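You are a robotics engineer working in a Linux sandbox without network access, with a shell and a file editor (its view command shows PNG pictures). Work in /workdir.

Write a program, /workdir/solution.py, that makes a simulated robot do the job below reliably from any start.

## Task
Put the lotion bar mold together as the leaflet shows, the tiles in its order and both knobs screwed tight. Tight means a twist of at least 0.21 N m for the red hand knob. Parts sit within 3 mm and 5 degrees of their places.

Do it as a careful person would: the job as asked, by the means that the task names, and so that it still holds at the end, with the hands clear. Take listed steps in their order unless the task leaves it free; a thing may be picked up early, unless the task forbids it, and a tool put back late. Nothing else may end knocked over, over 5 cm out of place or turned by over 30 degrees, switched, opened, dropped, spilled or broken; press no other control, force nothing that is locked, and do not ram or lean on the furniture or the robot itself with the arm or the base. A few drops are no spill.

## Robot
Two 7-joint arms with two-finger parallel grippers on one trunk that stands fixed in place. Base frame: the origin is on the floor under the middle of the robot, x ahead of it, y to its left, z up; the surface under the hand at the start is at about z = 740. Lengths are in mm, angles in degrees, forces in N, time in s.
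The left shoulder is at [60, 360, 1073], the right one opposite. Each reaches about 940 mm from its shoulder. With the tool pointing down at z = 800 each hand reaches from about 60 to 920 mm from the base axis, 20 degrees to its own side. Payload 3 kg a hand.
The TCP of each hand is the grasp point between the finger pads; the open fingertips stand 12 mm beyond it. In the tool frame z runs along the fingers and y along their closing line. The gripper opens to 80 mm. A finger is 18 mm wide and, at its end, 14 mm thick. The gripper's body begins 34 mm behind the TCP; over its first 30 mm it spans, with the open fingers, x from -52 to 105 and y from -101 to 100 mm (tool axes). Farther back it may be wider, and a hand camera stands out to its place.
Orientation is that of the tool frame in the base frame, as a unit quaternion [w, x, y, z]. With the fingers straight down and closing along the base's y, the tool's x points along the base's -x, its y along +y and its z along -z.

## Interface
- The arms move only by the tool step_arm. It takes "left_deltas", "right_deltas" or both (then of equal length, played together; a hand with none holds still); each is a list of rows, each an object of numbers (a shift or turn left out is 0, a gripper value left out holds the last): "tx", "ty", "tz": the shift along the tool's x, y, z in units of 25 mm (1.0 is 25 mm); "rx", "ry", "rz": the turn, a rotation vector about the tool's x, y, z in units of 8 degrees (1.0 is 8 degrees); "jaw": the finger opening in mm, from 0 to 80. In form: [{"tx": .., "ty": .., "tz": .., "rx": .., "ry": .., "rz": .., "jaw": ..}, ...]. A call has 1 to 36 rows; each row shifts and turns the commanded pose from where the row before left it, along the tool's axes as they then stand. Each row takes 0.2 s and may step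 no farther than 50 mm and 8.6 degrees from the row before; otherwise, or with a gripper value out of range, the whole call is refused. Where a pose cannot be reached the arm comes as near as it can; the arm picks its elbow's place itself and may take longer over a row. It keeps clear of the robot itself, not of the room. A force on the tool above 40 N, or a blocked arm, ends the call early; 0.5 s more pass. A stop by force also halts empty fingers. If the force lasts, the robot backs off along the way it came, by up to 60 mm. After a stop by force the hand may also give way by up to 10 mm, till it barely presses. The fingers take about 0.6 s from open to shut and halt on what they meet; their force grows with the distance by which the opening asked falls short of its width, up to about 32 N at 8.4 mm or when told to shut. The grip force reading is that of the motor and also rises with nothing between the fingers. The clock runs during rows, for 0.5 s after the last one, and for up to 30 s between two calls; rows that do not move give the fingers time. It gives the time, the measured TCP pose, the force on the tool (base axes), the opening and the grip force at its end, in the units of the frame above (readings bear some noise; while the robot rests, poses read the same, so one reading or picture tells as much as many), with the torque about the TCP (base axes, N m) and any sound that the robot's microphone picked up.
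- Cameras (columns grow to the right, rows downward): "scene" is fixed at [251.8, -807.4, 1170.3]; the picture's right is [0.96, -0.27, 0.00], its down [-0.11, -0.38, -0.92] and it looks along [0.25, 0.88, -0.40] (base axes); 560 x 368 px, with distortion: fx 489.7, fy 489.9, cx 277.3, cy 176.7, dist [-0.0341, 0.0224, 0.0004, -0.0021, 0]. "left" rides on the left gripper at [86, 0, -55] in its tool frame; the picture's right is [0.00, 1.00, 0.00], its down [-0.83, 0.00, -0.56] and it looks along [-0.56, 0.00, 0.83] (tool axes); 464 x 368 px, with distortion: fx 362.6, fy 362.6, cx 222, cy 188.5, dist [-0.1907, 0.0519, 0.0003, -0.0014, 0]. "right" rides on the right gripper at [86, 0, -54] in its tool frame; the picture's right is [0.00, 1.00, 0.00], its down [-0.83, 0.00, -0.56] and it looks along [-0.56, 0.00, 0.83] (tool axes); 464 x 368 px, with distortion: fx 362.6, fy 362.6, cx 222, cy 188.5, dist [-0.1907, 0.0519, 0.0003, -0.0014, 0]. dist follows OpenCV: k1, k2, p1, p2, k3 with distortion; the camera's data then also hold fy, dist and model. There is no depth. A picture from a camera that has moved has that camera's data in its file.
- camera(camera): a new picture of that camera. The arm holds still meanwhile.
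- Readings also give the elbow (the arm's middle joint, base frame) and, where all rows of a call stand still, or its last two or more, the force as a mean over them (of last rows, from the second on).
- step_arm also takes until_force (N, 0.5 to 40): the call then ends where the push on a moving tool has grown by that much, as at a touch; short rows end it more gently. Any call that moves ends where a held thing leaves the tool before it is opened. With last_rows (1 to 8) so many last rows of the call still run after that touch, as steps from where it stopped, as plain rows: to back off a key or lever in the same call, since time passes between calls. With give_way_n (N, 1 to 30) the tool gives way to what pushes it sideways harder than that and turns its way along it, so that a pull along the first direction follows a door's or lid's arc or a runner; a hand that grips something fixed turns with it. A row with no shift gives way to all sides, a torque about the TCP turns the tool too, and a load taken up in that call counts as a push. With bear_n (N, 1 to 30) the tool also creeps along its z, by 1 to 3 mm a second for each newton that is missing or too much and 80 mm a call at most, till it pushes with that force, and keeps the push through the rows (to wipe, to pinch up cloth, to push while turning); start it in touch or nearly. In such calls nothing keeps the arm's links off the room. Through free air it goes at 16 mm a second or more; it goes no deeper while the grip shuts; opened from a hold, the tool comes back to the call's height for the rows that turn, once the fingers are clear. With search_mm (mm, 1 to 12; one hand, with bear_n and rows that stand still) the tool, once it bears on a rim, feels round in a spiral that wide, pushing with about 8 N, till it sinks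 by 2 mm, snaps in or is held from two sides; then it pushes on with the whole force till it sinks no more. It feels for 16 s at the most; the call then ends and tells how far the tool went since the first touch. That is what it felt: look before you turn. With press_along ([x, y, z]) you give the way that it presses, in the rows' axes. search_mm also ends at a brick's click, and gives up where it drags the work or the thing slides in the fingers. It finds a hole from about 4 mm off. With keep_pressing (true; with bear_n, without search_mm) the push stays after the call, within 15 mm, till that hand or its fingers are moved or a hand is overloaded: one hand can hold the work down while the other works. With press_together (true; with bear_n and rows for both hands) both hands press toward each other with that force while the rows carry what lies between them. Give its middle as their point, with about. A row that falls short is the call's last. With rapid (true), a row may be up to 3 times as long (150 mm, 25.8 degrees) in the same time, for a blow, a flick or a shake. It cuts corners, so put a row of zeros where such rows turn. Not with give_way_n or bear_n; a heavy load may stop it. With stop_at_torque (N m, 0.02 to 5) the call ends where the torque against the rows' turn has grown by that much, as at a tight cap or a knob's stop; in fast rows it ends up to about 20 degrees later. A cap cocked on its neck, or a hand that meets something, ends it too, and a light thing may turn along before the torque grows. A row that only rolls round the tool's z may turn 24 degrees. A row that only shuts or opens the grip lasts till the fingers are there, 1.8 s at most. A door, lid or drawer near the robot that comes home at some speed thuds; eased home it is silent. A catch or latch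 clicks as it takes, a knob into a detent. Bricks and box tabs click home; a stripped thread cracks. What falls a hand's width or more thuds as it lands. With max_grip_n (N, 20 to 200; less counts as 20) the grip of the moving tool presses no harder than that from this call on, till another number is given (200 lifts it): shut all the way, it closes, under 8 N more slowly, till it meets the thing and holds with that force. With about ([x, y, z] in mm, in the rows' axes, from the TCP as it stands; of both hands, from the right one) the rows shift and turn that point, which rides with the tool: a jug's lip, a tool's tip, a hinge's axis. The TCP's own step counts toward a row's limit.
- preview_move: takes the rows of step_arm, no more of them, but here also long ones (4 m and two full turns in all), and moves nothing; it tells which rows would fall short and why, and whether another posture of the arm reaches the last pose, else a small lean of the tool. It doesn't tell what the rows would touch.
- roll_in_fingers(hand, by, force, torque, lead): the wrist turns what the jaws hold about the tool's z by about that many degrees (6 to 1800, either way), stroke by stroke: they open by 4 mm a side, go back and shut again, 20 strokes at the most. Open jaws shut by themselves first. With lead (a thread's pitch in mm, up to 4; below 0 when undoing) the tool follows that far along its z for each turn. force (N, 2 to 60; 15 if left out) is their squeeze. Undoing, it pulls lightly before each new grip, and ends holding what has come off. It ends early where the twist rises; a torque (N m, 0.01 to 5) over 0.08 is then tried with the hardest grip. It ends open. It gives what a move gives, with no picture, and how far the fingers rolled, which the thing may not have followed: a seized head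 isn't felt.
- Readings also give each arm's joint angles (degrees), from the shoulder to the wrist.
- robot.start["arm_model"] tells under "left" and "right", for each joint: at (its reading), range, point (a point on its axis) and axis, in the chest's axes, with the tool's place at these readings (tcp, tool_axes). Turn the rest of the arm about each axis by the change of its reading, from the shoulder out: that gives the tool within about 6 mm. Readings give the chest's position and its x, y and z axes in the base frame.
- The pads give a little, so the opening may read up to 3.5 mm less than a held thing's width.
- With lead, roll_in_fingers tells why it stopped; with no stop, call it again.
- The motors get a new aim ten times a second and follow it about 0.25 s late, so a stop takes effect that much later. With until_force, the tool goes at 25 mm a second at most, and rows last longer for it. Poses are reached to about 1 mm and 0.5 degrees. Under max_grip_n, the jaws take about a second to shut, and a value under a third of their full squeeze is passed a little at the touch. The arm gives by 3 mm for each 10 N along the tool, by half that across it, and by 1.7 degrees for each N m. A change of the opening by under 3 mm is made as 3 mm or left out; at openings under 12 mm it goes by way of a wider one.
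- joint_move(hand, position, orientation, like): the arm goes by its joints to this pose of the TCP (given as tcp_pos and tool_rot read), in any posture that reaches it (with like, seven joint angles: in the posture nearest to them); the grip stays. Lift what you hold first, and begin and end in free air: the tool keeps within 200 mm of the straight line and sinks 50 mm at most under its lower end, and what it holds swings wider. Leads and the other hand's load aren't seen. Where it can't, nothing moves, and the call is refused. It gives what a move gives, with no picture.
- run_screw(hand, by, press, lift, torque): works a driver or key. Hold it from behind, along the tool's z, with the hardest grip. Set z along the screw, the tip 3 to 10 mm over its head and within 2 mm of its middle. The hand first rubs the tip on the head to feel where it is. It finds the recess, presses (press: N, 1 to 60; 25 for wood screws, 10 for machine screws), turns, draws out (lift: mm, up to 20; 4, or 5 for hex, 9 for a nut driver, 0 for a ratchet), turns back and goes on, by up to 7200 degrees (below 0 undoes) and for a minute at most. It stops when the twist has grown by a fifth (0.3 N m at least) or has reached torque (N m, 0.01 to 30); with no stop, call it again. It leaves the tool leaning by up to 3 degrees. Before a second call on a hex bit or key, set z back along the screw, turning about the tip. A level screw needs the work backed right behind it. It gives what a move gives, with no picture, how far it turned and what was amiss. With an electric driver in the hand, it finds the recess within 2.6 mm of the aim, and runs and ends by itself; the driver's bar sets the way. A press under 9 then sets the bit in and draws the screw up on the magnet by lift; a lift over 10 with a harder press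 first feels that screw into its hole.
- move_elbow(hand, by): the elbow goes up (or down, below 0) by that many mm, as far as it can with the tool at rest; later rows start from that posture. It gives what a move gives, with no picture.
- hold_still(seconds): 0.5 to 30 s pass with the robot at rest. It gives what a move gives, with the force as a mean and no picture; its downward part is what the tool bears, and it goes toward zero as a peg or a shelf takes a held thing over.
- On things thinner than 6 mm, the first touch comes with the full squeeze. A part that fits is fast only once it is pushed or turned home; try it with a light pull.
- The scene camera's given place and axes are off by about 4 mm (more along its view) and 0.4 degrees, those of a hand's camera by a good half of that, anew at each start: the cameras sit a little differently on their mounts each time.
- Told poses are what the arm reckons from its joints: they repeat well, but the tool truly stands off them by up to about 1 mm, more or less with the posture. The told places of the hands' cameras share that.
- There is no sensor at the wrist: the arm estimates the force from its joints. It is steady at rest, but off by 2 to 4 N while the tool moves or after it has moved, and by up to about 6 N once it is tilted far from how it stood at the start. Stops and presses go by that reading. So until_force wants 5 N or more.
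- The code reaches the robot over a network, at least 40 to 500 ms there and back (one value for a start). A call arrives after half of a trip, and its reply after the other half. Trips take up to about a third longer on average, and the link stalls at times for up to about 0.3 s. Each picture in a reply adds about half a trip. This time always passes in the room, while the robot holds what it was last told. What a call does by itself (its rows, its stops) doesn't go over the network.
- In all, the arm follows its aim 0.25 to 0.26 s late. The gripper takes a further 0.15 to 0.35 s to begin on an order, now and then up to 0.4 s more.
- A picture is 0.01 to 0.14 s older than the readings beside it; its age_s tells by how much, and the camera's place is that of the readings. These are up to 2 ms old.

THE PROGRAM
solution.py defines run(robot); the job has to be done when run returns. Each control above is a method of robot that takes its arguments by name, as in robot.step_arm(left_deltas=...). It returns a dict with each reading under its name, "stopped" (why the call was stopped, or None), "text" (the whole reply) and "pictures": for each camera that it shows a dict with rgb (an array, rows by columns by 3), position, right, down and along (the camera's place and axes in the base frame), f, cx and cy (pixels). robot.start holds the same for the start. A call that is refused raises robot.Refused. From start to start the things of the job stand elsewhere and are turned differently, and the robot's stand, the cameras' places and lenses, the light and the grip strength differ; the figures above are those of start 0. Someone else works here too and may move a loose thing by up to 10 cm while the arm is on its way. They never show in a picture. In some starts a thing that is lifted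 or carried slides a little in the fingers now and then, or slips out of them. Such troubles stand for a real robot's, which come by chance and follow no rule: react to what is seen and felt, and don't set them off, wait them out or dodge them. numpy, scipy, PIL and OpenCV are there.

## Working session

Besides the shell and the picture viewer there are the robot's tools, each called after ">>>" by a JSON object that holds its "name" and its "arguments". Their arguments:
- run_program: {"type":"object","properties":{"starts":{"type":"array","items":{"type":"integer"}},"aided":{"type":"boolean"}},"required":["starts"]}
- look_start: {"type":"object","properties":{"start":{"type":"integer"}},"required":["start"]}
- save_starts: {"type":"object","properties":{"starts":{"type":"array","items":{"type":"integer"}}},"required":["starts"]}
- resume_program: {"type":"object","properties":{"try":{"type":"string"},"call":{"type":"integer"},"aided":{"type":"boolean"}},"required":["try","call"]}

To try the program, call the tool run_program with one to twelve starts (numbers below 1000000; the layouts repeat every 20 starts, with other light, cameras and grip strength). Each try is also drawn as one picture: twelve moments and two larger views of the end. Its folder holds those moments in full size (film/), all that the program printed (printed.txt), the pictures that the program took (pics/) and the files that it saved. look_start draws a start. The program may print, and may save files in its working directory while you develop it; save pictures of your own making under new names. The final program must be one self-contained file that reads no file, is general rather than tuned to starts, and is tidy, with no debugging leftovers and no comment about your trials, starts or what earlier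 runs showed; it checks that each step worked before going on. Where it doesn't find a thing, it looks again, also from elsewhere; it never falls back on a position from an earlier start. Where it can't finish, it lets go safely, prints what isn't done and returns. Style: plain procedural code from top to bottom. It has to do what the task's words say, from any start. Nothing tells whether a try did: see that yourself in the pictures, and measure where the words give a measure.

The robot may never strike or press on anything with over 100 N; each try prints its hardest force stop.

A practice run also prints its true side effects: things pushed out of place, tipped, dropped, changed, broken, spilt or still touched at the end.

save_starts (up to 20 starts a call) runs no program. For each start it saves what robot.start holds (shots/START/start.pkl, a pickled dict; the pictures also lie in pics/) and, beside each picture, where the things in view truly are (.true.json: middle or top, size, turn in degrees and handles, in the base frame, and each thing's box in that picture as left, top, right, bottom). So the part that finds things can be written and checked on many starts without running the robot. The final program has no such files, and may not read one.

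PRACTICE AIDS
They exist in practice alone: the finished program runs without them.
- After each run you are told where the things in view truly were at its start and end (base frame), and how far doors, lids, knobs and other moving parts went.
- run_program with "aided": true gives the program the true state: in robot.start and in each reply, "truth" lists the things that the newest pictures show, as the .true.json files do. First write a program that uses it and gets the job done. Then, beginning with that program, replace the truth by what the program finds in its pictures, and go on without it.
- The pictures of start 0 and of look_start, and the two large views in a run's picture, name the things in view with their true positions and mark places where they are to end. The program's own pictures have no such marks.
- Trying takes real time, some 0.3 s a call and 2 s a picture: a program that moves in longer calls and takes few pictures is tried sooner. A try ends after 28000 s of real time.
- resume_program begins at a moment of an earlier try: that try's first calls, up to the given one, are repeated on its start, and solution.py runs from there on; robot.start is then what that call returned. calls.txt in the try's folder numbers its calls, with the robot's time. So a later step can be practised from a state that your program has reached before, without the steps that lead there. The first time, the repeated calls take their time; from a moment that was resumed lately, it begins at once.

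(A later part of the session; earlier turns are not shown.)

>>> {"name": "run_program", "arguments": {"starts": [1040,1041,1042,1043,1044,1045,1046,1053], "aided": true}}

```text
start 1040: the program ran to its end; ended at 913 s after 554 calls; force stops 0; side effects: none; picture: runs/049_start1040/film.png
truly, at the start (base frame, mm): mold base middle [511.0, -60.0, 790.0], turned -90.0 degrees; honeycomb tile middle [510.0, 135.0, 756.0], turned -55.0 degrees; flower tile middle [526.0, 323.0, 746.0], turned 97.0 degrees; leaf tile middle [626.0, 127.0, 756.0], turned -95.0 degrees; star tile middle [447.0, 291.0, 752.0], turned 144.0 degrees; stripe tile middle [614.0, 329.0, 746.0], turned -102.0 degrees; long mold wall middle [373.0, -60.0, 772.0], turned -90.0 degrees; long mold wall middle [419.0, -60.0, 772.0], turned -90.0 degrees; mold end middle [621.0, -305.0, 769.0], turned 0.0 degrees; mold divider middle [578.0, -305.0, 769.0], turned 0.0 degrees; mold divider middle [535.0, -305.0, 769.0], turned 0.0 degrees; mold divider middle [492.0, -305.0, 769.0], turned 0.0 degrees; mold divider middle [449.0, -305.0, 769.0], turned 0.0 degrees; mold end middle [406.0, -305.0, 769.0], turned 0.0 degrees; clamp frame middle [625.0, -60.0, 766.0], turned -90.0 degrees; red hand knob middle [436.0, 150.0, 760.0], turned -90.0 degrees
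truly, at the end (base frame, mm): mold base middle [511.0, -60.0, 790.0], turned -90.0 degrees; honeycomb tile middle [511.0, 20.0, 776.0], turned -90.0 degrees; flower tile middle [511.0, -20.0, 776.0], turned 90.0 degrees; leaf tile middle [511.0, -60.0, 776.0], turned -90.0 degrees; star tile middle [511.0, -100.0, 776.0], turned -90.0 degrees; stripe tile middle [511.0, -140.0, 776.0], turned -90.0 degrees; long mold wall middle [373.0, -60.0, 772.0], turned -90.0 degrees; long mold wall middle [419.0, -60.0, 772.0], turned -90.0 degrees; mold end middle [621.0, -305.0, 769.0], turned 0.0 degrees; mold divider middle [578.0, -305.0, 769.0], turned 0.0 degrees; mold divider middle [535.0, -305.0, 769.0], turned 0.0 degrees; mold divider middle [492.0, -305.0, 769.0], turned 0.0 degrees; mold divider middle [449.0, -305.0, 769.0], turned 0.0 degrees; mold end middle [406.0, -305.0, 769.0], turned 0.0 degrees; clamp frame middle [625.0, -60.0, 766.0], turned -90.0 degrees; red hand knob middle [436.0, 150.0, 760.0], turned -90.0 degrees
The mold is put together and both knobs are tight.

start 1041: the program ran to its end; ended at 652 s after 391 calls; force stops 0; side effects: none; picture: runs/049_start1041/film.png
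truly, at the start (base frame, mm): mold base middle [661.0, 140.0, 790.0], turned -90.0 degrees; honeycomb tile middle [651.0, 350.0, 756.0], turned -90.0 degrees; flower tile middle [531.0, 527.0, 746.0], turned 64.0 degrees; leaf tile middle [763.0, 359.0, 756.0], turned -155.0 degrees; star tile middle [640.0, 534.0, 746.0], turned 103.0 degrees; stripe tile middle [733.0, 483.0, 753.0], turned -15.0 degrees; long mold wall middle [523.0, 140.0, 772.0], turned -90.0 degrees; long mold wall middle [569.0, 140.0, 772.0], turned -90.0 degrees; mold end middle [771.0, -105.0, 769.0], turned 0.0 degrees; mold divider middle [728.0, -105.0, 769.0], turned 0.0 degrees; mold divider middle [685.0, -105.0, 769.0], turned 0.0 degrees; mold divider middle [642.0, -105.0, 769.0], turned 0.0 degrees; mold divider middle [599.0, -105.0, 769.0], turned 0.0 degrees; mold end middle [556.0, -105.0, 769.0], turned 0.0 degrees; clamp frame middle [775.0, 140.0, 766.0], turned -90.0 degrees; red hand knob middle [586.0, 350.0, 760.0], turned -90.0 degrees
truly, at the end (base frame, mm): mold base middle [660.0, 139.0, 790.0], turned -90.0 degrees; honeycomb tile middle [660.0, 220.0, 776.0], turned -90.0 degrees; flower tile middle [660.0, 179.0, 776.0], turned 90.0 degrees; leaf tile middle [660.0, 139.0, 776.0], turned -90.0 degrees; star tile middle [660.0, 99.0, 776.0], turned -89.0 degrees; stripe tile middle [660.0, 59.0, 776.0], turned -90.0 degrees; long mold wall middle [523.0, 140.0, 772.0], turned -90.0 degrees; long mold wall middle [569.0, 140.0, 772.0], turned -90.0 degrees; mold end middle [771.0, -105.0, 769.0], turned 0.0 degrees; mold divider middle [728.0, -105.0, 769.0], turned 0.0 degrees; mold divider middle [685.0, -105.0, 769.0], turned 0.0 degrees; mold divider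 middle [642.0, -105.0, 769.0], turned 0.0 degrees; mold divider middle [599.0, -105.0, 769.0], turned 0.0 degrees; mold end middle [556.0, -105.0, 769.0], turned 0.0 degrees; clamp frame middle [775.0, 140.0, 766.0], turned -90.0 degrees; red hand knob middle [586.0, 350.0, 760.0], turned -90.0 degrees
The mold is put together and both knobs are tight.

start 1042: the program ran to its end; ended at 335 s after 175 calls; force stops 0; side effects: none; picture: runs/049_start1042/film.png
truly, at the start (base frame, mm): mold base middle [561.0, 90.0, 790.0], turned -90.0 degrees; honeycomb tile middle [568.0, 282.0, 756.0], turned 6.0 degrees; flower tile middle [594.0, 366.0, 756.0], turned 137.0 degrees; leaf tile middle [695.0, 293.0, 756.0], turned 93.0 degrees; star tile middle [618.0, 471.0, 746.0], turned 120.0 degrees; stripe tile middle [501.0, 365.0, 756.0], turned -18.0 degrees; long mold wall middle [423.0, 90.0, 772.0], turned -90.0 degrees; long mold wall middle [469.0, 90.0, 772.0], turned -90.0 degrees; mold end middle [671.0, -155.0, 769.0], turned 0.0 degrees; mold divider middle [628.0, -155.0, 769.0], turned 0.0 degrees; mold divider middle [585.0, -155.0, 769.0], turned 0.0 degrees; mold divider middle [542.0, -155.0, 769.0], turned 0.0 degrees; mold divider middle [499.0, -155.0, 769.0], turned 0.0 degrees; mold end middle [456.0, -155.0, 769.0], turned 0.0 degrees; clamp frame middle [675.0, 90.0, 766.0], turned -90.0 degrees; red hand knob middle [504.0, 275.0, 760.0], turned -54.0 degrees
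truly, at the end (base frame, mm): mold base middle [561.0, 90.0, 790.0], turned -90.0 degrees; honeycomb tile middle [670.0, 369.0, 756.0], turned -30.0 degrees; flower tile middle [594.0, 366.0, 756.0], turned 137.0 degrees; leaf tile middle [695.0, 293.0, 756.0], turned 93.0 degrees; star tile middle [618.0, 471.0, 746.0], turned 120.0 degrees; stripe tile middle [501.0, 365.0, 756.0], turned -18.0 degrees; long mold wall middle [423.0, 90.0, 772.0], turned -90.0 degrees; long mold wall middle [469.0, 90.0, 772.0], turned -90.0 degrees; mold end middle [671.0, -155.0, 769.0], turned 0.0 degrees; mold divider middle [628.0, -155.0, 769.0], turned 0.0 degrees; mold divider middle [585.0, -155.0, 769.0], turned 0.0 degrees; mold divider middle [542.0, -155.0, 769.0], turned 0.0 degrees; mold divider middle [499.0, -155.0, 769.0], turned 0.0 degrees; mold end middle [456.0, -155.0, 769.0], turned 0.0 degrees; clamp frame middle [675.0, 90.0, 766.0], turned -90.0 degrees; red hand knob middle [504.0, 275.0, 760.0], turned -54.0 degrees
Not done: still to be fitted and screwed down: yellow tile, purple tile, green tile, pink tile, orange tile.

start 1043: the program ran to its end; ended at 922 s after 577 calls; force stops 0; side effects: none; picture: runs/049_start1043/film.png
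truly, at the start (base frame, mm): mold base middle [611.0, 40.0, 790.0], turned -90.0 degrees; honeycomb tile middle [601.0, 250.0, 756.0], turned -90.0 degrees; flower tile middle [766.0, 426.0, 746.0], turned 156.0 degrees; leaf tile middle [748.0, 244.0, 756.0], turned 83.0 degrees; star tile middle [519.0, 346.0, 756.0], turned -169.0 degrees; stripe tile middle [694.0, 314.0, 756.0], turned -32.0 degrees; long mold wall middle [473.0, 40.0, 772.0], turned -90.0 degrees; long mold wall middle [519.0, 40.0, 772.0], turned -90.0 degrees; mold end middle [721.0, -205.0, 769.0], turned 0.0 degrees; mold divider middle [678.0, -205.0, 769.0], turned 0.0 degrees; mold divider middle [635.0, -205.0, 769.0], turned 0.0 degrees; mold divider middle [592.0, -205.0, 769.0], turned 0.0 degrees; mold divider middle [549.0, -205.0, 769.0], turned 0.0 degrees; mold end middle [506.0, -205.0, 769.0], turned 0.0 degrees; clamp frame middle [725.0, 40.0, 766.0], turned -90.0 degrees; red hand knob middle [527.0, 193.0, 760.0], turned 102.0 degrees
truly, at the end (base frame, mm): mold base middle [609.0, 40.0, 790.0], turned -90.0 degrees; honeycomb tile middle [610.0, 120.0, 776.0], turned -90.0 degrees; flower tile middle [609.0, 80.0, 776.0], turned 90.0 degrees; leaf tile middle [609.0, 40.0, 776.0], turned 89.0 degrees; star tile middle [608.0, 0.0, 776.0], turned 89.0 degrees; stripe tile middle [608.0, -40.0, 776.0], turned -90.0 degrees; long mold wall middle [473.0, 40.0, 772.0], turned -90.0 degrees; long mold wall middle [519.0, 40.0, 772.0], turned -90.0 degrees; mold end middle [721.0, -205.0, 769.0], turned 0.0 degrees; mold divider middle [678.0, -205.0, 769.0], turned 0.0 degrees; mold divider middle [635.0, -205.0, 769.0], turned 0.0 degrees; mold divider middle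 [592.0, -205.0, 769.0], turned 0.0 degrees; mold divider middle [549.0, -205.0, 769.0], turned 0.0 degrees; mold end middle [506.0, -205.0, 769.0], turned 0.0 degrees; clamp frame middle [727.0, 40.0, 766.0], turned -89.0 degrees; red hand knob middle [527.0, 193.0, 760.0], turned 102.0 degrees
The mold is put together and both knobs are tight.

start 1044: the program ran to its end; ended at 905 s after 435 calls; force stops 1, the hardest at 72 N; side effects: none; picture: runs/049_start1044/film.png
truly, at the start (base frame, mm): mold base middle [515.0, 34.0, 790.0], turned -88.0 degrees; honeycomb tile middle [513.0, 246.0, 756.0], turned 40.0 degrees; flower tile middle [616.0, 357.0, 756.0], turned -78.0 degrees; leaf tile middle [622.0, 258.0, 756.0], turned 59.0 degrees; star tile middle [533.0, 387.0, 752.0], turned -10.0 degrees; stripe tile middle [430.0, 312.0, 756.0], turned 167.0 degrees; long mold wall middle [377.0, 30.0, 772.0], turned -88.0 degrees; long mold wall middle [423.0, 32.0, 772.0], turned -88.0 degrees; mold end middle [632.0, -207.0, 769.0], turned 2.0 degrees; mold divider middle [589.0, -209.0, 769.0], turned 2.0 degrees; mold divider middle [546.0, -210.0, 769.0], turned 2.0 degrees; mold divider middle [503.0, -211.0, 769.0], turned 2.0 degrees; mold divider middle [460.0, -212.0, 769.0], turned 2.0 degrees; mold end middle [417.0, -213.0, 769.0], turned 2.0 degrees; clamp frame middle [629.0, 38.0, 766.0], turned -88.0 degrees; red hand knob middle [434.0, 242.0, 760.0], turned -88.0 degrees
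truly, at the end (base frame, mm): mold base middle [515.0, 34.0, 790.0], turned -89.0 degrees; honeycomb tile middle [514.0, 114.0, 776.0], turned 91.0 degrees; flower tile middle [515.0, 74.0, 776.0], turned -89.0 degrees; leaf tile middle [515.0, 34.0, 776.0], turned -89.0 degrees; star tile middle [516.0, -6.0, 776.0], turned -88.0 degrees; stripe tile middle [518.0, -46.0, 776.0], turned 91.0 degrees; long mold wall middle [377.0, 30.0, 772.0], turned -88.0 degrees; long mold wall middle [423.0, 32.0, 772.0], turned -88.0 degrees; mold end middle [632.0, -207.0, 769.0], turned 2.0 degrees; mold divider middle [589.0, -209.0, 769.0], turned 2.0 degrees; mold divider middle [546.0, -210.0, 769.0], turned 2.0 degrees; mold divider middle [503.0, -211.0, 769.0], turned 2.0 degrees; mold divider middle [460.0, -212.0, 769.0], turned 2.0 degrees; mold end middle [417.0, -214.0, 769.0], turned 2.0 degrees; clamp frame middle [629.0, 38.0, 766.0], turned -88.0 degrees; red hand knob middle [434.0, 242.0, 760.0], turned -88.0 degrees
The mold is put together and both knobs are tight.

start 1045: the program ran to its end; ended at 528 s after 305 calls; force stops 0; side effects: none; picture: runs/049_start1045/film.png
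truly, at the start (base frame, mm): mold base middle [510.0, 62.0, 790.0], turned -88.0 degrees; honeycomb tile middle [480.0, 282.0, 756.0], turned -11.0 degrees; flower tile middle [614.0, 469.0, 746.0], turned 99.0 degrees; leaf tile middle [635.0, 262.0, 756.0], turned 180.0 degrees; star tile middle [483.0, 452.0, 746.0], turned -139.0 degrees; stripe tile middle [380.0, 346.0, 756.0], turned 70.0 degrees; long mold wall middle [372.0, 58.0, 772.0], turned -88.0 degrees; long mold wall middle [418.0, 59.0, 772.0], turned -88.0 degrees; mold end middle [627.0, -180.0, 769.0], turned 2.0 degrees; mold divider middle [584.0, -181.0, 769.0], turned 2.0 degrees; mold divider middle [541.0, -183.0, 769.0], turned 2.0 degrees; mold divider middle [498.0, -184.0, 769.0], turned 2.0 degrees; mold divider middle [455.0, -185.0, 769.0], turned 2.0 degrees; mold end middle [412.0, -186.0, 769.0], turned 2.0 degrees; clamp frame middle [624.0, 65.0, 766.0], turned -88.0 degrees; red hand knob middle [414.0, 210.0, 760.0], turned -88.0 degrees
truly, at the end (base frame, mm): mold base middle [510.0, 62.0, 790.0], turned -88.0 degrees; honeycomb tile middle [507.0, 142.0, 776.0], turned -88.0 degrees; flower tile middle [509.0, 101.0, 776.0], turned 92.0 degrees; leaf tile middle [509.0, 61.0, 776.0], turned 92.0 degrees; star tile middle [511.0, 22.0, 776.0], turned 92.0 degrees; stripe tile middle [512.0, -18.0, 776.0], turned 92.0 degrees; long mold wall middle [372.0, 58.0, 772.0], turned -88.0 degrees; long mold wall middle [418.0, 59.0, 772.0], turned -88.0 degrees; mold end middle [627.0, -180.0, 769.0], turned 2.0 degrees; mold divider middle [584.0, -181.0, 769.0], turned 2.0 degrees; mold divider middle [541.0, -183.0, 769.0], turned 2.0 degrees; mold divider middle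 [498.0, -184.0, 769.0], turned 2.0 degrees; mold divider middle [455.0, -185.0, 769.0], turned 2.0 degrees; mold end middle [412.0, -186.0, 769.0], turned 2.0 degrees; clamp frame middle [624.0, 65.0, 766.0], turned -88.0 degrees; red hand knob middle [414.0, 210.0, 760.0], turned -88.0 degrees
The mold is put together and both knobs are tight.

start 1046: the program ran to its end; ended at 319 s after 183 calls; force stops 0; side effects: none; picture: runs/049_start1046/film.png
truly, at the start (base frame, mm): mold base middle [602.0, -41.0, 790.0], turned 88.0 degrees; honeycomb tile middle [629.0, 183.0, 756.0], turned -114.0 degrees; flower tile middle [667.0, 310.0, 756.0], turned -179.0 degrees; leaf tile middle [705.0, 200.0, 756.0], turned -90.0 degrees; stripe tile middle [611.0, 303.0, 756.0], turned -166.0 degrees; long mold wall middle [476.0, -9.0, 772.0], turned -90.0 degrees; long mold wall middle [522.0, -9.0, 772.0], turned -90.0 degrees; mold end middle [724.0, -255.0, 769.0], turned 0.0 degrees; mold divider middle [681.0, -255.0, 769.0], turned 0.0 degrees; mold divider middle [638.0, -255.0, 769.0], turned 0.0 degrees; mold divider middle [595.0, -254.0, 769.0], turned 0.0 degrees; mold divider middle [552.0, -254.0, 769.0], turned 0.0 degrees; mold end middle [509.0, -254.0, 769.0], turned 0.0 degrees; clamp frame middle [728.0, -10.0, 766.0], turned -90.0 degrees; red hand knob middle [529.0, 155.0, 760.0], turned 92.0 degrees; red hand knob middle [445.0, 257.0, 754.0], turned 57.0 degrees
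truly, at the end (base frame, mm): mold base middle [602.0, -41.0, 790.0], turned 88.0 degrees; honeycomb tile middle [599.0, -122.0, 776.0], turned -92.0 degrees; flower tile middle [703.0, 269.0, 756.0], turned 150.0 degrees; leaf tile middle [705.0, 200.0, 756.0], turned -90.0 degrees; star tile middle [522.0, 313.0, 756.0], turned -73.0 degrees; stripe tile middle [611.0, 303.0, 756.0], turned -166.0 degrees; long mold wall middle [476.0, -9.0, 772.0], turned -90.0 degrees; long mold wall middle [522.0, -9.0, 772.0], turned -90.0 degrees; mold end middle [724.0, -255.0, 769.0], turned 0.0 degrees; mold divider middle [681.0, -255.0, 769.0], turned 0.0 degrees; mold divider middle [638.0, -255.0, 769.0], turned 0.0 degrees; mold divider middle [595.0, -254.0, 769.0], turned 0.0 degrees; mold divider middle [552.0, -254.0, 769.0], turned 0.0 degrees; mold end middle [509.0, -254.0, 769.0], turned 0.0 degrees; clamp frame middle [728.0, -10.0, 766.0], turned -90.0 degrees; red hand knob middle [529.0, 155.0, 760.0], turned 92.0 degrees
Not done: still to be fitted and screwed down: purple tile, green tile, pink tile, orange tile.

start 1053: the program ran to its end; ended at 926 s after 468 calls; force stops 1, the hardest at 40 N; side effects: none; picture: runs/049_start1053/film.png
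truly, at the start (base frame, mm): mold base middle [503.0, -13.0, 790.0], turned -90.0 degrees; honeycomb tile middle [529.0, 193.0, 756.0], turned -4.0 degrees; flower tile middle [401.0, 274.0, 756.0], turned 68.0 degrees; leaf tile middle [620.0, 196.0, 756.0], turned 176.0 degrees; star tile middle [376.0, 389.0, 746.0], turned 64.0 degrees; stripe tile middle [507.0, 308.0, 756.0], turned 26.0 degrees; long mold wall middle [365.0, -12.0, 772.0], turned -90.0 degrees; long mold wall middle [411.0, -12.0, 772.0], turned -90.0 degrees; mold end middle [612.0, -258.0, 769.0], turned 0.0 degrees; mold divider middle [569.0, -258.0, 769.0], turned 0.0 degrees; mold divider middle [526.0, -258.0, 769.0], turned 0.0 degrees; mold divider middle [483.0, -258.0, 769.0], turned 0.0 degrees; mold divider middle [440.0, -257.0, 769.0], turned 0.0 degrees; mold end middle [397.0, -257.0, 769.0], turned 0.0 degrees; clamp frame middle [617.0, -14.0, 766.0], turned -90.0 degrees; red hand knob middle [430.0, 198.0, 760.0], turned -90.0 degrees
truly, at the end (base frame, mm): mold base middle [503.0, -13.0, 790.0], turned -90.0 degrees; honeycomb tile middle [504.0, 66.0, 776.0], turned 89.0 degrees; flower tile middle [504.0, 26.0, 776.0], turned 90.0 degrees; leaf tile middle [503.0, -13.0, 776.0], turned 89.0 degrees; star tile middle [503.0, -54.0, 776.0], turned -90.0 degrees; stripe tile middle [503.0, -94.0, 776.0], turned 89.0 degrees; long mold wall middle [365.0, -12.0, 772.0], turned -90.0 degrees; long mold wall middle [411.0, -12.0, 772.0], turned -90.0 degrees; mold end middle [612.0, -259.0, 769.0], turned 0.0 degrees; mold divider middle [569.0, -258.0, 769.0], turned 0.0 degrees; mold divider middle [526.0, -258.0, 769.0], turned 0.0 degrees; mold divider middle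 [483.0, -258.0, 769.0], turned 0.0 degrees; mold divider middle [440.0, -257.0, 769.0], turned 0.0 degrees; mold end middle [397.0, -257.0, 769.0], turned 0.0 degrees; clamp frame middle [622.0, -28.0, 766.0], turned -92.0 degrees; red hand knob middle [430.0, 198.0, 760.0], turned -90.0 degrees
The mold is put together and both knobs are tight.
```

```bash
cd /workdir; python ev.py runs/049_* -a 2>&1 | cut -c1-900
```

```text
== runs/049_start1040 The mold is put together and both knobs are tight.
   start survey@41v11(16)
   [41] tile yellow: lies0@45v13 plan(l c8.0 t150 w34 REGRIP) setdown@58 lies90e@63v18 STOOD@63v18 INSPECT-no@63v18 survey@103v30(15) lies90e@107v32 lies90e@111v34 plan(l c8.0 t60 w34 REGRIP) setdown@124 lies0@129v39 plan(l c1.5 t0 w54) push1
   [150] tile purple: lies0@154v47 plan(l c10.0 t150 w34 REGRIP) setdown@167 lies90e@172v52 STOOD@172v52 INSPECT-no@172v52 survey@212v64(14) INSPECT-no@220v66 INSPECT-no@224v68 INSPECT-no@228v70 survey@270v82(14) lies90e@274v84 lies90e@278v86 plan(l c8.0 t60 w34 REGRIP) setdown@291 lies0@296v91 plan(l c1.4 t0 w54) push0
   [317] tile green: lies0@321v99 plan(l c10.3 t150 w54 REGRIP) setdown@334 lies90@339v104 plan(r c14.0 t60 w54 REGRIP) setdown@356 {right REACH the arm is stretched}@357 lies180@360v109 FLIPPED@360v109 plan(l c8.0 t150 w34 REGRIP) {right REACH the arm would meet the other arm}@361 setdown@377 lies90e@382v114 plan(r c8.5 t60 w34 REGRIP) setdown@400 {right REACH the arm would meet the other arm}@401 lies0@408v119 plan(l c2.1 t0 w54) push0
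   [429] tile pink: lies12@433v127 plan(l c13.7 t158 w34 REGRIP) setdown@446 lies180@451v132 FLIPPED@451v132 plan(l c9.1 t150 w34 REGRIP) setdown@464 lies90e@469v137 plan(l c11.8 t68 w34 REGRIP) setdown@482 lies0@487v142 plan(l c1.8 t0 w54) push-0
   [508] tile orange: lies0@512v150 plan(l c3.8 t8 w54) DROP-drop@522v152 lies0@526v154 plan(l c3.4 t8 w54) push0
== runs/049_start1041 The mold is put together and both knobs are tight.
   start survey@41v11(16)
   [41] tile yellow: lies0@45v13 plan(l c2.2 t0 w54) DROP-drop@55v15 lies0@59v17 plan(l c2.6 t0 w54) push1
   [80] tile purple: lies0@84v25 plan(l c9.7 t150 w54 REGRIP) setdown@97 {left REACH the arm is stretched}@98 lies89@101v30 STOOD@101v30 INSPECT-no@101v30 survey@142v42(15) lies90@146v44 plan(l c10.0 t60 w54 REGRIP) setdown@159 lies0@164v49 plan(l c2.5 t0 w54) push0
   [185] tile green: lies0@189v57 plan(l c2.4 t0 w54) DROP-mold@199v59 INSPECT-no@203v61 survey@243v73(13) lies171@247v75 plan(l c7.9 t142 w34 REGRIP) setdown@260 lies90e@265v80 plan(l c14.5 t68 w34 REGRIP) setdown@278 lies0@283v85 plan(l c2.2 t0 w54) push0
   [304] tile pink: lies0@308v93 plan(l c2.2 t0 w54) DROP-drop@318v95 lies0@322v97 plan(l c2.5 t0 w54) bear(-0,0,-0)@337v101 search(-2,-0,-3)@338v101 push1
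   [345] tile orange: lies14@349v105 plan(l c5.0 t0 w54) DROP-drop@359v107 lies0@363v109 plan(l c3.2 t8 w54) push0
== runs/049_start1042 Not done: still to be fitted and screwed down: yellow tile, purple tile, green tile, pink tile, orange tile.
   start survey@39v11(16)
   [39] tile yellow: lies0@47v13 plan(l c8.1 t15 w34) DROP-mold@57v15 INSPECT-no@61v17 survey@99v29(15) lies180@103v31 plan(l c8.5 t150 w34 REGRIP) setdown@120 {left REACH the arm is stretched}@121 lies90e@125v36 plan(l c14.2 t68 w34 REGRIP) setdown@138 {left REACH the arm is stretched}@139 lies0@142v41 plan(l c1.8 t0 w54) {left REACH the arm is stretched}@143 PICK-again@143v41 plan(l c11.8 t0 w54) {left REACH the arm is stretched}@144 PICK-again@144v41 plan(l c21.8 t0 w54) {left REACH the arm is stretched}@145 PICK-again@145v41 plan(l c31.5 t0 w54 REGRIP) {left REACH the arm is stretched}@146 PICK-again@146v41 plan(l c41.5 t0 w54 REGRIP) {left REACH the arm is stretched}@147 PICK-again@147v41 plan(l c51.5 t0 w54 REGRIP) {left REACH the arm is stretched}@148 PICK-again@148v41 plan(l c61.5 t0 w54 REGRIP) {left REACH the arm is stretched}@149 PICK-again@149v41 plan(l c71.5 t0 w54 REGRIP) {
== runs/049_start1043 The mold is put together and both knobs are tight.
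   start survey@39v11(16)
   [39] tile yellow: lies0@47v13 plan(l c10.5 t150 w54 REGRIP) setdown@60 lies90@65v18 STOOD@65v18 INSPECT-no@65v18 survey@103v30(15) lies90@111v32 lies90@115v34 plan(l c9.8 t52 w54 REGRIP) setdown@128 lies0@133v39 plan(l c2.4 t0 w54) push0
   [154] tile purple: lies0@158v47 plan(l c9.1 t150 w54 REGRIP) setdown@171 lies90@176v52 STOOD@176v52 INSPECT-no@176v52 survey@214v64(14) INSPECT-no@218v66 INSPECT-no@222v68 INSPECT-no@226v70 survey@266v82(15) INSPECT-no@270v84 NOPLAN survey@310v96(15) lies90@318v98 plan(l c9.8 t52 w54 REGRIP) setdown@331 lies0@336v103 plan(l c3.0 t0 w54) push0
   [357] tile green: lies0@361v111 plan(l c2.0 t0 w34 REGRIP) setdown@374 lies0@379v116 plan(l c2.5 t0 w54) DROP-drop@389v118 lies0@393v120 plan(l c2.0 t0 w54) bear(0,0,-0)@408v124 search(-2,1,-3)@409v124 push0
   [416] tile pink: lies0@420v128 plan(l c10.0 t150 w34 REGRIP) setdown@433 lies90e@438v133 STOOD@438v133 INSPECT-no@438v133 survey@476v145(11) lies179@484v147 lies90e@488v149 lies90e@492v151 plan(l c9.3 t60 w34 REGRIP) setdown@505 lies0@510v156 plan(l c2.0 t0 w54) push-0
   [531] tile orange: lies0@535v164 plan(l c2.9 t8 w54) DROP-mold@545v166 lies7@549v168 plan(l c6.0 t0 w54) push1
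== runs/049_start1044 The mold is put together and both knobs are tight.
   start survey@41v11(16)
   [41] tile yellow: lies0@45v13 plan(l c13.9 t158 w54 REGRIP) {stopped in row 25 (left hand): the force on the tool passed its limit }@54 setdown@58 lies180@63v18 FLIPPED@63v18 plan(l c12.2 t150 w34 REGRIP) setdown@76 lies89e@81v23 plan(r c13.6 t68 w34 REGRIP) {right REACH the arm would meet the other arm}@94 setdown@98 lies0@106v28 plan(l c3.4 t0 w54) bear(0,-0,-3)@121v32 push0
   [128] tile purple: lies0@132v36 plan(l c2.0 t0 w54) DROP-mold@142v38 lies11@146v40 plan(l c2.6 t0 w54) bear(0,-0,-2)@161v44 push1
   [168] tile green: lies0@172v48 plan(l c11.7 t158 w34 REGRIP) setdown@185 lies91e@190v53 STOOD@190v53 INSPECT-no@190v53 survey@231v65(13) lies91e@235v67 lies90e@239v69 plan(l c8.2 t60 w34 REGRIP) setdown@252 lies0@257v74 plan(l c1.6 t0 w54) push-0
   [278] tile pink: lies12@282v82 plan(l c4.7 t8 w54) DROP-mold@292v84 lies15@296v86 plan(l c2.6 t15 w54) slid(-0,1,3)@308v90 push-0
   [319] tile orange: lies0@323v95 plan(l c9.5 t150 w34 REGRIP) setdown@336 lies90e@341v100 STOOD@341v100 INSPECT-no@341v100 survey@381v112(11) lies90e@385v114 lies90e@389v116 plan(l c8.3 t60 w34 REGRIP) setdown@402 lies0@407v121 plan(l c3.7 t0 w54) push-0
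== runs/049_start1045 The mold is put together and both knobs are tight.
   start survey@39v11(16)
   [39] tile yellow: lies0@47v13 plan(l c2.1 t0 w54) DROP-drop@57v15 lies0@61v17 plan(l c1.8 t0 w54) push1
   [82] tile purple: lies0@86v25 plan(l c2.1 t0 w54) DROP-drop@96v27 lies0@100v29 plan(l c1.8 t0 w54) push1
   [121] tile green: lies0@125v37 plan(l c2.2 t0 w54) DROP-drop@137v39 lies0@141v41 plan(l c1.6 t0 w54) push-0
   [162] tile pink: lies0@166v49 plan(l c2.3 t0 w54) DROP-drop@176v51 lies0@180v53 plan(l c1.6 t0 w54) push1
   [201] tile orange: lies0@207v61 plan(l c4.7 t8 w54) PICK-lost@212v63 INSPECT-no@217v65 survey@255v77(12) lies0@263v79 plan(l c3.8 t8 w54) {SLIP16}@272 DROP-drop@273v81 lies0@277v83 plan(l c3.1 t8 w54) push1
== runs/049_start1046 Not done: still to be fitted and screwed down: purple tile, green tile, pink tile, orange tile.
   start survey@41v11(16)
   [41] tile yellow: lies0@45v13 plan(l c3.3 t8 w54) DROP-mold@55v15 lies6@59v17 plan(l c8.2 t15 w34) push1
   [80] tile purple: lies0@84v25 plan(l c9.0 t150 w34 REGRIP) setdown@97 lies90e@102v30 STOOD@102v30 INSPECT-no@102v30 survey@142v42(14) lies90e@146v44 lies90e@150v46 plan(l c8.0 t60 w34 REGRIP) setdown@163 {left REACH the arm is stretched}@164 lies0@167v51 plan(l c1.7 t0 w54) {left REACH the arm is stretched}@168 PICK-again@168v51 plan(l c11.7 t0 w54) {left REACH the arm is stretched}@169 PICK-again@169v51 plan(l c21.7 t0 w54) {left REACH the arm is stretched}@170 PICK-again@170v51 plan(l c31.6 t0 w54 REGRIP) {left REACH the arm is stretched}@171 PICK-again@171v51 plan(l c41.6 t0 w54 REGRIP) {left REACH the arm is stretched}@172 PICK-again@172v51 plan(l c51.6 t0 w54 REGRIP) {left REACH the arm is stretched}@173 PICK-again@173v51 plan(l c61.6 t0 w54 REGRIP) {left REACH the arm is stretched}@174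 PICK-again@174v51 plan(l c71.6 t0 w54 REGRIP) {left REACH the arm is stretched}@175 PICK-again
== runs/049_start1053 The mold is put together and both knobs are tight.
   start survey@39v11(16)
   [39] tile yellow: lies0@47v13 plan(l c10.6 t150 w54 REGRIP) setdown@61 lies89@66v18 plan(r c13.2 t60 w54 REGRIP) {stopped in row 27 (right hand): the force on the tool passed its limit}@79 setdown@83 lies180@91v23 FLIPPED@91v23 plan(l c8.2 t150 w34 REGRIP) setdown@104 lies90e@109v28 plan(l c24.1 t45 w34 REGRIP) setdown@122 lies0@127v33 plan(l c1.6 t0 w54) push0
   [148] tile purple: lies0@152v41 plan(l c2.7 t0 w54) DROP-drop@164v43 lies0@168v45 plan(l c3.5 t0 w54) push1
   [189] tile green: lies0@193v53 plan(l c2.1 t0 w54) DROP-drop@203v55 lies0@207v57 plan(l c2.4 t0 w54) push1
   [228] tile pink: lies0@232v65 plan(l c4.2 t0 w54) DROP-mold@242v67 INSPECT-no@246v69 survey@285v81(12) lies173@289v83 plan(r c6.8 t150 w34 REGRIP) setdown@302 lies90e@310v88 plan(l c11.4 t68 w34 REGRIP) setdown@323 lies0@328v93 plan(l c1.6 t0 w54) push0
   [349] tile orange: lies0@353v101 plan(l c9.6 t128 w34 REGRIP) slid(-0,2,-10)@363v104 setdown@366 lies90e@371v106 STOOD@371v106 INSPECT-no@371v106 survey@410v118(11) lies90e@418v120 lies90e@422v122 plan(l c7.8 t60 w34 REGRIP) setdown@435 lies0@440v127 plan(l c3.7 t8 w54) push0
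```

```bash
cd /workdir && cat src/f_room.py; awk '/^\[13[4-9] |^\[14[0-4] /' runs/049_start1042/log.txt | grep -v "   fit" | cut -c1-330
```

```text
# ---------------------------------------------------------------- reach and room for the hand

FLOOR, HOVER, HIGH = TABLE + 72, TABLE + 110, TABLE + 220
UPPER_ARM, FOREARM, REACH = 327.0, 393.0, 700.0
# points on a finger, from the face of its pad, and on the rest of the hand, in the tool frame
FINGER = np.vstack([skin((-9, 9, 0, 14.5, -6, FINGERTIP), 3)]
                   + [skin((-10, 10, 6, 16 + 0.66 * (-6 - z), z, z + 1), 4) for z in (-10, -14, -18, -22, -28)])
PALM = np.vstack([skin((-22, 22, -101, 101, -70, -34), 7), skin((-53, -22, -40, 40, -70, -44), 7),
                  skin((22, 112, -25, 25, -70, -50), 7), skin((-60, 112, -101, 101, -130, -70), 20),
                  skin((-60, 60, -60, 60, -260, -130), 20)])


def hand_points(opening):
    finger = FINGER + (0, opening / 2, 0)
    return np.vstack([finger, finger * (1, -1, 1), PALM])


def room(points, others, ground=TABLE):
    """The least distance, up to 30 mm, from points to the ground and the other (shape, pose) pairs."""
    least = min(30.0, points[:, 2].min() - ground)
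    for form, pose in others:
        local, boxes = apply(inverse(pose), points), form["boxes"]
        near = local[((local > boxes[:, :, 0].min(0) - 30) & (local < boxes[:, :, 1].max(0) + 30)).all(1), None]
        if len(near):
            out = np.maximum(boxes[:, :, 0] - near, near - boxes[:, :, 1])
            least = min(least, (np.linalg.norm(np.maximum(out, 0), axis=2) + np.minimum(out.max(2), 0)).min())
    return least


def bearing(hand, tool):
    """The direction from the shoulder in which the wrist is at the middle of its range."""
    return np.degrees(np.arctan2(tool[1, 3] - 360 * SIDE[hand], tool[0, 3] - 60)) - 45 * SIDE[hand]


def wrist_turn(hand, tool, about=0.0):
    """How far the wrist is turned from the middle of its range."""
    return about + wrapped(np.degrees(np.arctan2(-tool[0, 1], tool[1, 1])) - bearing(hand, tool) - about)


def cross(a, b):
    """Like np.cross, but quicker for single vectors."""
    return np.array([a[1] * b[2] - a[2] * b[1], a[2] * b[0] - a[0] * b[2], a[0] * b[1] - a[1] * b[0]])


def posture(hand, tool):
    """How far the arm stretches to hold the tool at a pose with its elbow up, and about which joint angles it has."""
    side, fingers = SIDE[hand], tool[:3, 2]
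    flange = tool[:3, 3] - 207 * fingers - (60, 360 * side, 1073)
    forearm = flange * (1, 1, 0) - (0, 0, 300)
    for _ in range(3):
        hinge = cross(forearm, fingers)
        hinge /= max(length(hinge), 1e-9)
        wrist = flange - 88 * cross(hinge, -fingers)
        stretch, azimuth = length(wrist), np.arctan2(wrist[1], wrist[0])
        rise = np.arcsin(wrist[2] / stretch)
        upper, lower = (np.arccos(np.clip((stretch ** 2 + a * a - b * b) / (2 * stretch * a), -1, 1))
                        for a, b in ((UPPER_ARM, FOREARM), (FOREARM, UPPER_ARM)))
        drop = lower - rise + 0.21
        forearm = np.array([np.cos(drop) * np.cos(azimuth), np.cos(drop) * np.sin(azimuth), -np.sin(drop)])
    level = np.array([-np.sin(azimuth), np.cos(azimuth), 0])
    joints = np.degrees([-side * azimuth, 1.315 - rise - upper, 0, upper + lower + 0.467,
                         -side * np.arctan2(cross(level, hinge) @ forearm, level @ hinge),
                         np.arccos(np.clip(forearm @ fingers, -1, 1)),
                         side * np.arctan2(cross(tool[:3, 1], hinge) @ fingers, tool[:3, 1] @ hinge)])
    joints[6] = wrapped(joints[6] + 45) - 45
    return stretch, joints


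def effort(hand, tool):
    """A cost for holding the tool at a pose: infinite out of reach, where the strain passes 1."""
    stretch, joints = posture(hand, tool)
    strain = max(0.0, (stretch - REACH) / 60 + 1, (joints[0] - 40) / 17, (joints[3] - 155) / 15,
                 (abs(joints[4]) - 20) / 50, (abs(joints[6] + 45) - 90) / 60)
    return np.inf if strain > 1 else 3 * strain ** 2 + abs(joints[6] + 45) / 90


def raised(pose, z):
    """The pose, lifted to the level z if it is lower."""
    return shift(z=max(0.0, z - pose[2, 3])) @ pose


def route(job, arm, goal):
    """The lowest way to goal that keeps hand and load clear and the wrist within its range."""
    points = hand_points(arm["opening"])[::4]
    if arm["load"]:
        points = np.vstack([points, apply(arm["held"], SHAPES[arm["load"]["kind"]]["points"][::4])])
    others = obstacles(job["things"], arm["load"])
    lowest = FLOOR - min((points @ pose[2, :3]).min() for pose in (arm["aim"], goal))
    best = (-np.inf,)
    for back, rise in itertools.product((0, 60, 120, 180), (0, 25, 50, 100)):
        first, last = raised(arm["aim"], lowest + rise), raised(goal, lowest + rise)
        yaws = [bearing(arm["hand"], pose) + wrist_turn(arm["hand"], pose, about)
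                for pose, about in ((first, SIDE[arm["hand"]] * (arm["joints"][6] + 45)), (last, 0))]
        middle = nudged(first, np.r_[last[:3, 3] - first[:3, 3], 0, 0, yaws[1] - yaws[0]] / 2)
        way = [first, *([shift(-back) @ pose for pose in (first, middle, last)] if back else [middle]), last]
        space = min(room(apply(pose, points), others) for a, b in zip(way, way[1:]) for pose in between(a, b, 20))
        best = max(best, (space, way), key=lambda pair: pair[0])
        if space > 16:
            break
    return best[1] + [goal]


def swing(arm, goal):
    """Rises, and goes by the joints to high over goal, which also brings the elbow back over the arm's line."""
    hand, goal = arm["hand"], raised(goal, HIGH)
    if arm["aim"][2, 3] < HIGH - 10:
        move(arm, raised(arm["aim"], HIGH), rest=0)
    x, y, z, w = Rotation.from_matrix(goal[:3, :3]).as_quat().tolist()
    try:
        take_reading(arm, arm["robot"].joint_move(hand=hand, position=(goal[:3, 3] - arm["offset"]).tolist(),
                                                  orientation=[w, x, y, z], like=posture(hand, goal)[1].tolist()))
    except arm["robot"].Refused:
        return
    arm["aim"] = arm["pose"]


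def go(job, arm, goal):
    """Takes the tool to goal, clear of the things. Tells whether it got there."""
    if arm["load"] is None and (max(arm["pose"][2, 3], goal[2, 3]) > HIGH + 40 or abs(arm["joints"][2]) > 30):
        swing(arm, goal)
    return move(arm, *route(job, arm, goal))


def park(job, arm):
    """Takes the hand up and aside."""
    rest = tool_pose(400, 380 * SIDE[arm["hand"]], 1060)
    if length(difference(arm["pose"], rest)[:3]) > 20:
        go(job, arm, rest)


def travel(job, arm, goal, jaw=None):
    """Takes the other arm out of the way unless it holds something, and this one to goal; there it sets the fingers."""
    for other in job["arms"]:
        if other is not arm and other["load"] is None:
            park(job, other)
    return go(job, arm, goal) and (jaw is None or abs(arm["opening"] - jaw) < 3 or move(arm, jaw=jaw))


[134 248s]  move l [678.3 383.6 790.3] miss [-0.6  -0.43 -0.27  0.15 -0.12  0.2 ] F [-1.   2.5  0.1] w 34.2 elb [ 367.  428. 1161.] q [-12  60  -3  71  39  94  32] {} 
[135 248s]  look 39
[136 250s]  move l [678.3 383.6 769.1] miss [ 0.2  -0.13  1.12  0.09  0.08  0.01] F [-1.7  5.4  0.3] w 34.2 elb [ 371.  430. 1144.] q [-12  63  -3  69  39  93  32] {'pace': 4, 'until_force': 7} 
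[137 252s]  move l [678.4 383.6 769.7] miss [ 0.4  -0.06 -0.54 -0.22  0.18 -0.04] F [ 1.   4.2 -2. ] w 46.2 elb [ 371.  430. 1143.] q [-12  63  -3  69  39  93  32] {'jaw': 46.0, 'rest': 2} 
[138 253s]  move l [693.  408.4 789.4] miss [-0.39 -0.38 -0.49 -0.01  0.03  0.09] F [-1.   6.9 -1.1] w 46.2 elb [ 371.  442. 1130.] q [-14  65  -3  61  38  98  34] {'pace': 12} 
[138 253s] SET_DOWN  left 34 <[0. 0. 0.] h0.0 l55.0> -> None (0.8s)
[139 256s]   REPLY step_arm {}  | left hand out of reach, approached as far as the arm can: row 7 (row 7: the arm is stretched; short by 4.0 mm and 6.0 degrees)
[139 256s]  move l [647.1 383.  872.7] miss [ 28.79  16.43 -26.59   0.78  57.1   54.12] F [ 1.   5.  -1.3] w 46.2 elb [ 381.  418. 1056.] q [-11  78   2  27  17 126  23] {} NOT
[140 256s]  look 40
[141 258s]   REPLY step_arm {}  | left hand out of reach, approached as far as the arm can: row 4 (row 4: the arm is stretched; short by 1.0 mm and 6.0 degrees)
[141 258s]  move l [677.3 395.5 872.7] miss [ -2.85   3.6   56.61  42.88  52.83 120.03] F [ 1.1  3.4 -2.5] w 46.2 elb [ 381.  418. 1093.] q [-11  72   4  27  16 133  24] {} NOT
[142 258s]  look 41
[142 258s] EVENT lies0
[142 258s] INSPECT  yellow tile <[672.1 370.4 752.8] h60.2 l0.0> -> True (1.1s)
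[142 258s] SEARCH_FOR  yellow tile <[672.1 370.4 752.8] h60.2 l0.0> -> None (1.1s)
[142 258s] CHOOSE -> PLAN yellow tile <[672.1 370.4 752.8] h60.2 l0.0> left cost 1.8 grip <[-0.  -2.  14.2] h90.0 l180.0> w54 tilt None seat <[-80.   0.  20.] h90.0 l0.0> (0.2s)
[143 260s]   REPLY step_arm {}  | left hand out of reach, approached as far as the arm can: row 2 (row 2: the arm is stretched; short by 3.0 mm and 6.0 degrees)
[143 260s]  move l [673.9 369.4 850. ] miss [-1.17 28.88 80.33  2.07 56.87 51.23] F [-0.4  2.8 -3.4] w 46.2 elb [ 381.  418. 1097.] q [-14  72  13  28   8 132  25] {} NOT
[143 260s] PICK -> again (0.1s)
[143 260s] CHOOSE -> PLAN yellow tile <[672.1 370.4 752.8] h60.2 l0.0> left cost 11.8 grip <[-0.  -2.  14.2] h90.0 l180.0> w54 tilt None seat <[-80.   0.  20.] h90.0 l0.0> (2.7s)
[144 264s]   REPLY step_arm {}  | left hand out of reach, approached as far as the arm can: row 1 (row 1: the arm is stretched; short by 3.0 mm and 6.0 degrees)
[144 264s]  move l [673.9 369.4 850. ] miss [-2.27 28.58 80.03  2.78 56.57 49.91] F [ 0.   3.4 -3.9] w 46.2 elb [ 382.  414. 1090.] q [-13  73  14  26   6 134  24] {} NOT
[144 264s] PICK -> again (0.1s)
[144 264s] CHOOSE -> PLAN yellow tile <[672.1 370.4 752.8] h60.2 l0.0> left cost 21.8 grip <[-0.  -2.  14.2] h90.0 l180.0> w54 tilt None seat <[-80.   0.  20.] h90.0 l0.0> (2.7s)
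```

```bash
cd /workdir && awk '/^\[5[1-9] /' runs/049_start1044/log.txt | grep -v "   fit" | cut -c1-400; echo; awk '/^\[7[5-9] |^\[8[0-4] /' runs/049_start1053/log.txt | grep -v "   fit" | cut -c1-400; echo;  awk '/^\[16[0-8] /' runs/049_start1046/log.txt | grep -v "   fit" | cut -c1-330
```

```text
[51 99s]  move l [522.2 253.2 767.7] miss [ 0.89 -0.42 -0.03 -0.05 -0.2  -0.31] F [ 0.1  1.4 -0.9] w 62.0 elb [ 282.  338. 1311.] q [   4   28    6  129   22   40 -151] {'pace': 5, 'until_force': 10} 
[52 101s]  move l [522.7 253.  767.7] miss [-0.06 -0.31 -0.11 -0.02 -0.1  -0.16] F [ 0.   0.7 -1.2] w 53.4 elb [ 282.  338. 1312.] q [   4   28    6  129   22   40 -151] {'jaw': 0, 'rest': 2} 
[53 103s]  move l [522.6 252.9 792.6] miss [ 0.17 -0.15  0.44 -0.01 -0.05 -0.08] F [ 0.1 -0.2 -1.6] w 53.4 elb [ 266.  336. 1326.] q [   5   25    4  130   22   43 -150] {'pace': 8} 
[53 103s] PICK -> held (0.2s)
[53 103s] FREE_SPOT  left <[0. 0. 0.] h0.0 l60.0> -> <[518.8 272.3 780.7] h150.0 l120.0> (6.4s)
[54 116s]   REPLY step_arm {} stopped in row 25 (left hand): the force on the tool passed its limit at 72 N (the readings are from after the stop); the commanded pose is now the measured one | 
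[54 116s]  move l [518.8 272.3 800.7] miss [ 0.1   0.73 22.29  0.23  0.66 -0.28] F [ 0.9  3.2 -2.4] w 53.4 elb [ 321.  250. 1236.] q [ 26  46 -12  94  -6 100 -14] {} NOT
[55 116s]  look 16
[56 118s]  move l [518.8 272.3 779.6] miss [ 0.6   0.03 42.13 -0.45  0.38 -0.63] F [ 0.8  3.5 -0.7] w 53.4 elb [ 320.  250. 1237.] q [ 26  45 -11  95  -6  99 -15] {'pace': 4, 'until_force': 7} NOT
[57 120s]  move l [519.4 272.3 821.8] miss [-0.9   0.2   0.5   0.14  0.01  0.48] F [ 1.4  3.4 -0.8] w 66.4 elb [ 320.  250. 1237.] q [ 26  45 -11  95  -6  99 -14] {'jaw': 66.0, 'rest': 2} 
[58 122s]  move l [545.2 257.2 839.4] miss [-0.11  0.02 -0.78  0.37 -0.08  0.32] F [-0.2  0.7 -2.5] w 66.4 elb [ 328.  247. 1222.] q [ 26  48 -11  86  -6 105 -15] {'pace': 12} 
[58 122s] SET_DOWN  left 54 <[0. 0. 0.] h0.0 l60.0> -> None (6.5s)
[59 125s]  move l [492.1 296.1 878.9] miss [0.33 0.41 0.7  0.13 0.32 0.23] F [ 0.  -0.7  0.7] w 66.4 elb [ 152.  344. 1386.] q [ 19   2 -11 149   1  29 -37] {} 

[75 149s]  look 20
[76 152s]  move r [588.4 253.5 786.9] miss [ 0.53 -0.74  0.33  0.19 -0.02  0.04] F [1.3 0.5 0.9] w 61.9 elb [ 276. -130. 1157.] q [ 45  60   6  78  14  12 -27] {'pace': 5, 'until_force': 10} 
[77 154s]  move r [588.6 253.1 787. ] miss [-0.14  0.03  0.06 -0.14 -0.31  0.08] F [0.5 0.9 0.6] w 53.5 elb [ 275. -129. 1157.] q [ 46  60   5  78  13  12 -26] {'jaw': 0, 'rest': 2} 
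[78 156s]  move r [588.6 253.2 812.1] miss [-0.27  0.02  0.03 -0.01 -0.25  0.02] F [ 1.  -0.6 -1.6] w 53.5 elb [ 271. -133. 1175.] q [ 46  57   5  80  13  13 -26] {'pace': 8} 
[78 156s] PICK -> held (0.2s)
[78 156s] FREE_SPOT  right <[0. 0. 0.] h0.0 l52.5> -> <[522.5 193.3 768.6] h120.0 l127.5> (8.5s)
[79 171s]   REPLY step_arm {} stopped in row 27 (right hand): the force on the tool passed its limit at 40 N (the readings are from after the stop); the commanded pose is now the measured one | 
[79 171s]  move r [522.5 193.3 788.6] miss [ 0.43 -0.15 26.19 -0.39  0.03  0.13] F [2.8 0.8 1.4] w 53.5 elb [ 268. -146. 1206.] q [ 49  52 -10  86  76  62  52] {} NOT
[80 171s]  look 21
[81 173s]  move r [522.5 193.3 767.7] miss [-0.17  0.55 46.33 -0.46  0.01 -0.04] F [1.8 2.8 2. ] w 53.5 elb [ 268. -146. 1206.] q [ 49  52 -10  86  75  62  52] {'pace': 4, 'until_force': 7} NOT
[82 174s]  move r [522.3 193.9 814. ] miss [ 0.5  -0.8   0.1  -0.18  0.1  -0.13] F [2.2 1.5 2.7] w 65.5 elb [ 268. -146. 1207.] q [ 49  51 -10  86  75  61  52] {'jaw': 66.0, 'rest': 2} 
[83 176s]  move r [536.4 169.6 835.6] miss [ 0.69 -0.53 -0.87  0.05  0.09  0.14] F [3.  0.9 1.2] w 65.5 elb [ 270. -159. 1222.] q [ 47  48 -11  88  74  64  52] {'pace': 12} 
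[83 176s] SET_DOWN  right 54 <[0. 0. 0.] h0.0 l52.5> -> None (8.6s)
[84 178s]  move r [536.7 169.3 960. ] miss [ 1.04 -1.47 -0.72  0.04 -0.02  0.21] F [ 3.6 -1.3  1. ] w 65.5 elb [ 241. -185. 1281.] q [ 49  36 -14  91  68  68  61] {'rest': 0} 

[160 261s]  look 49
[161 264s]  move l [710.3 282.7 767.6] miss [ 0.51  0.14  0.74 -0.18 -0.01  0.22] F [-2.3  1.3  1.4] w 34.3 elb [ 381.  363. 1132.] q [  2  65 -12  65  51  91  36] {'pace': 4, 'until_force': 7} 
[162 265s]  move l [710.5 282.7 768. ] miss [ 0.05 -0.63 -0.53 -0.09 -0.    0.11] F [-1.7  0.   0.1] w 46.2 elb [ 381.  363. 1131.] q [  3  65 -12  65  51  91  36] {'jaw': 46.0, 'rest': 2} 
[163 266s]  move l [724.4 306.5 788.9] miss [-0.29 -0.05  0.28 -0.05 -0.    0.06] F [-2.3  0.5 -1. ] w 46.2 elb [ 382.  378. 1124.] q [  0  67 -12  59  50  95  37] {'pace': 12} 
[163 266s] SET_DOWN  left 34 <[0. 0. 0.] h0.0 l52.5> -> None (1.0s)
[164 268s]   REPLY step_arm {}  | left hand out of reach, approached as far as the arm can: row 5 (row 5: the arm is stretched; short by 4.0 mm and 7.0 degrees)
[164 268s]  move l [684.3 288.8 870.4] miss [ 30.83  14.53 -34.21   2.62  57.13  78.57] F [-0.8  1.6 -1.3] w 46.2 elb [ 385.  387. 1051.] q [ -3  79  -6  28  35 117  37] {} NOT
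[165 268s]  look 50
[166 270s]   REPLY step_arm {}  | left hand out of reach, approached as far as the arm can: row 3 (row 3: the arm is stretched; short by 1.0 mm and 7.0 degrees)
[166 270s]  move l [716.7 293.  870.4] miss [ -1.53  10.56   7.29  46.77  54.29 143.84] F [-3.1  1.5 -1.3] w 46.2 elb [ 385.  387. 1069.] q [ -3  76  -6  27  35 120  37] {} NOT
[167 270s]  look 51
[167 270s] EVENT lies0
[167 270s] INSPECT  purple tile <[703.2 269.7 752.1] h60.2 l0.0> -> True (1.0s)
[167 270s] SEARCH_FOR  purple tile <[703.2 269.7 752.1] h60.2 l0.0> -> None (1.0s)
[167 270s] CHOOSE -> PLAN purple tile <[703.2 269.7 752.1] h60.2 l0.0> left cost 1.7 grip <[-0.  -2.  14.2] h90.0 l180.0> w54 tilt None seat <[-40.   0.  20.] h-90.0 l0.0> (0.2s)
[168 272s]   REPLY step_arm {}  | left hand out of reach, approached as far as the arm can: row 1 (row 1: the arm is stretched; short by 4.0 mm and 6.0 degrees)
[168 272s]  move l [704.9 268.7 850. ] miss [ 9.17 34.53 27.43 -3.91 55.05 62.79] F [-0.4  0.8 -2.3] w 46.2 elb [ 385.  388. 1060.] q [ -4  78  -5  24  35 122  38] {} NOT
[168 272s] PICK -> again (0.0s)
[168 272s] CHOOSE -> PLAN purple tile <[703.2 269.7 752.1] h60.2 l0.0> left cost 11.7 grip <[-0.  -2.  14.2] h90.0 l180.0> w54 tilt None seat <[-40.   0.  20.] h-90.0 l0.0> (2.5s)
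```

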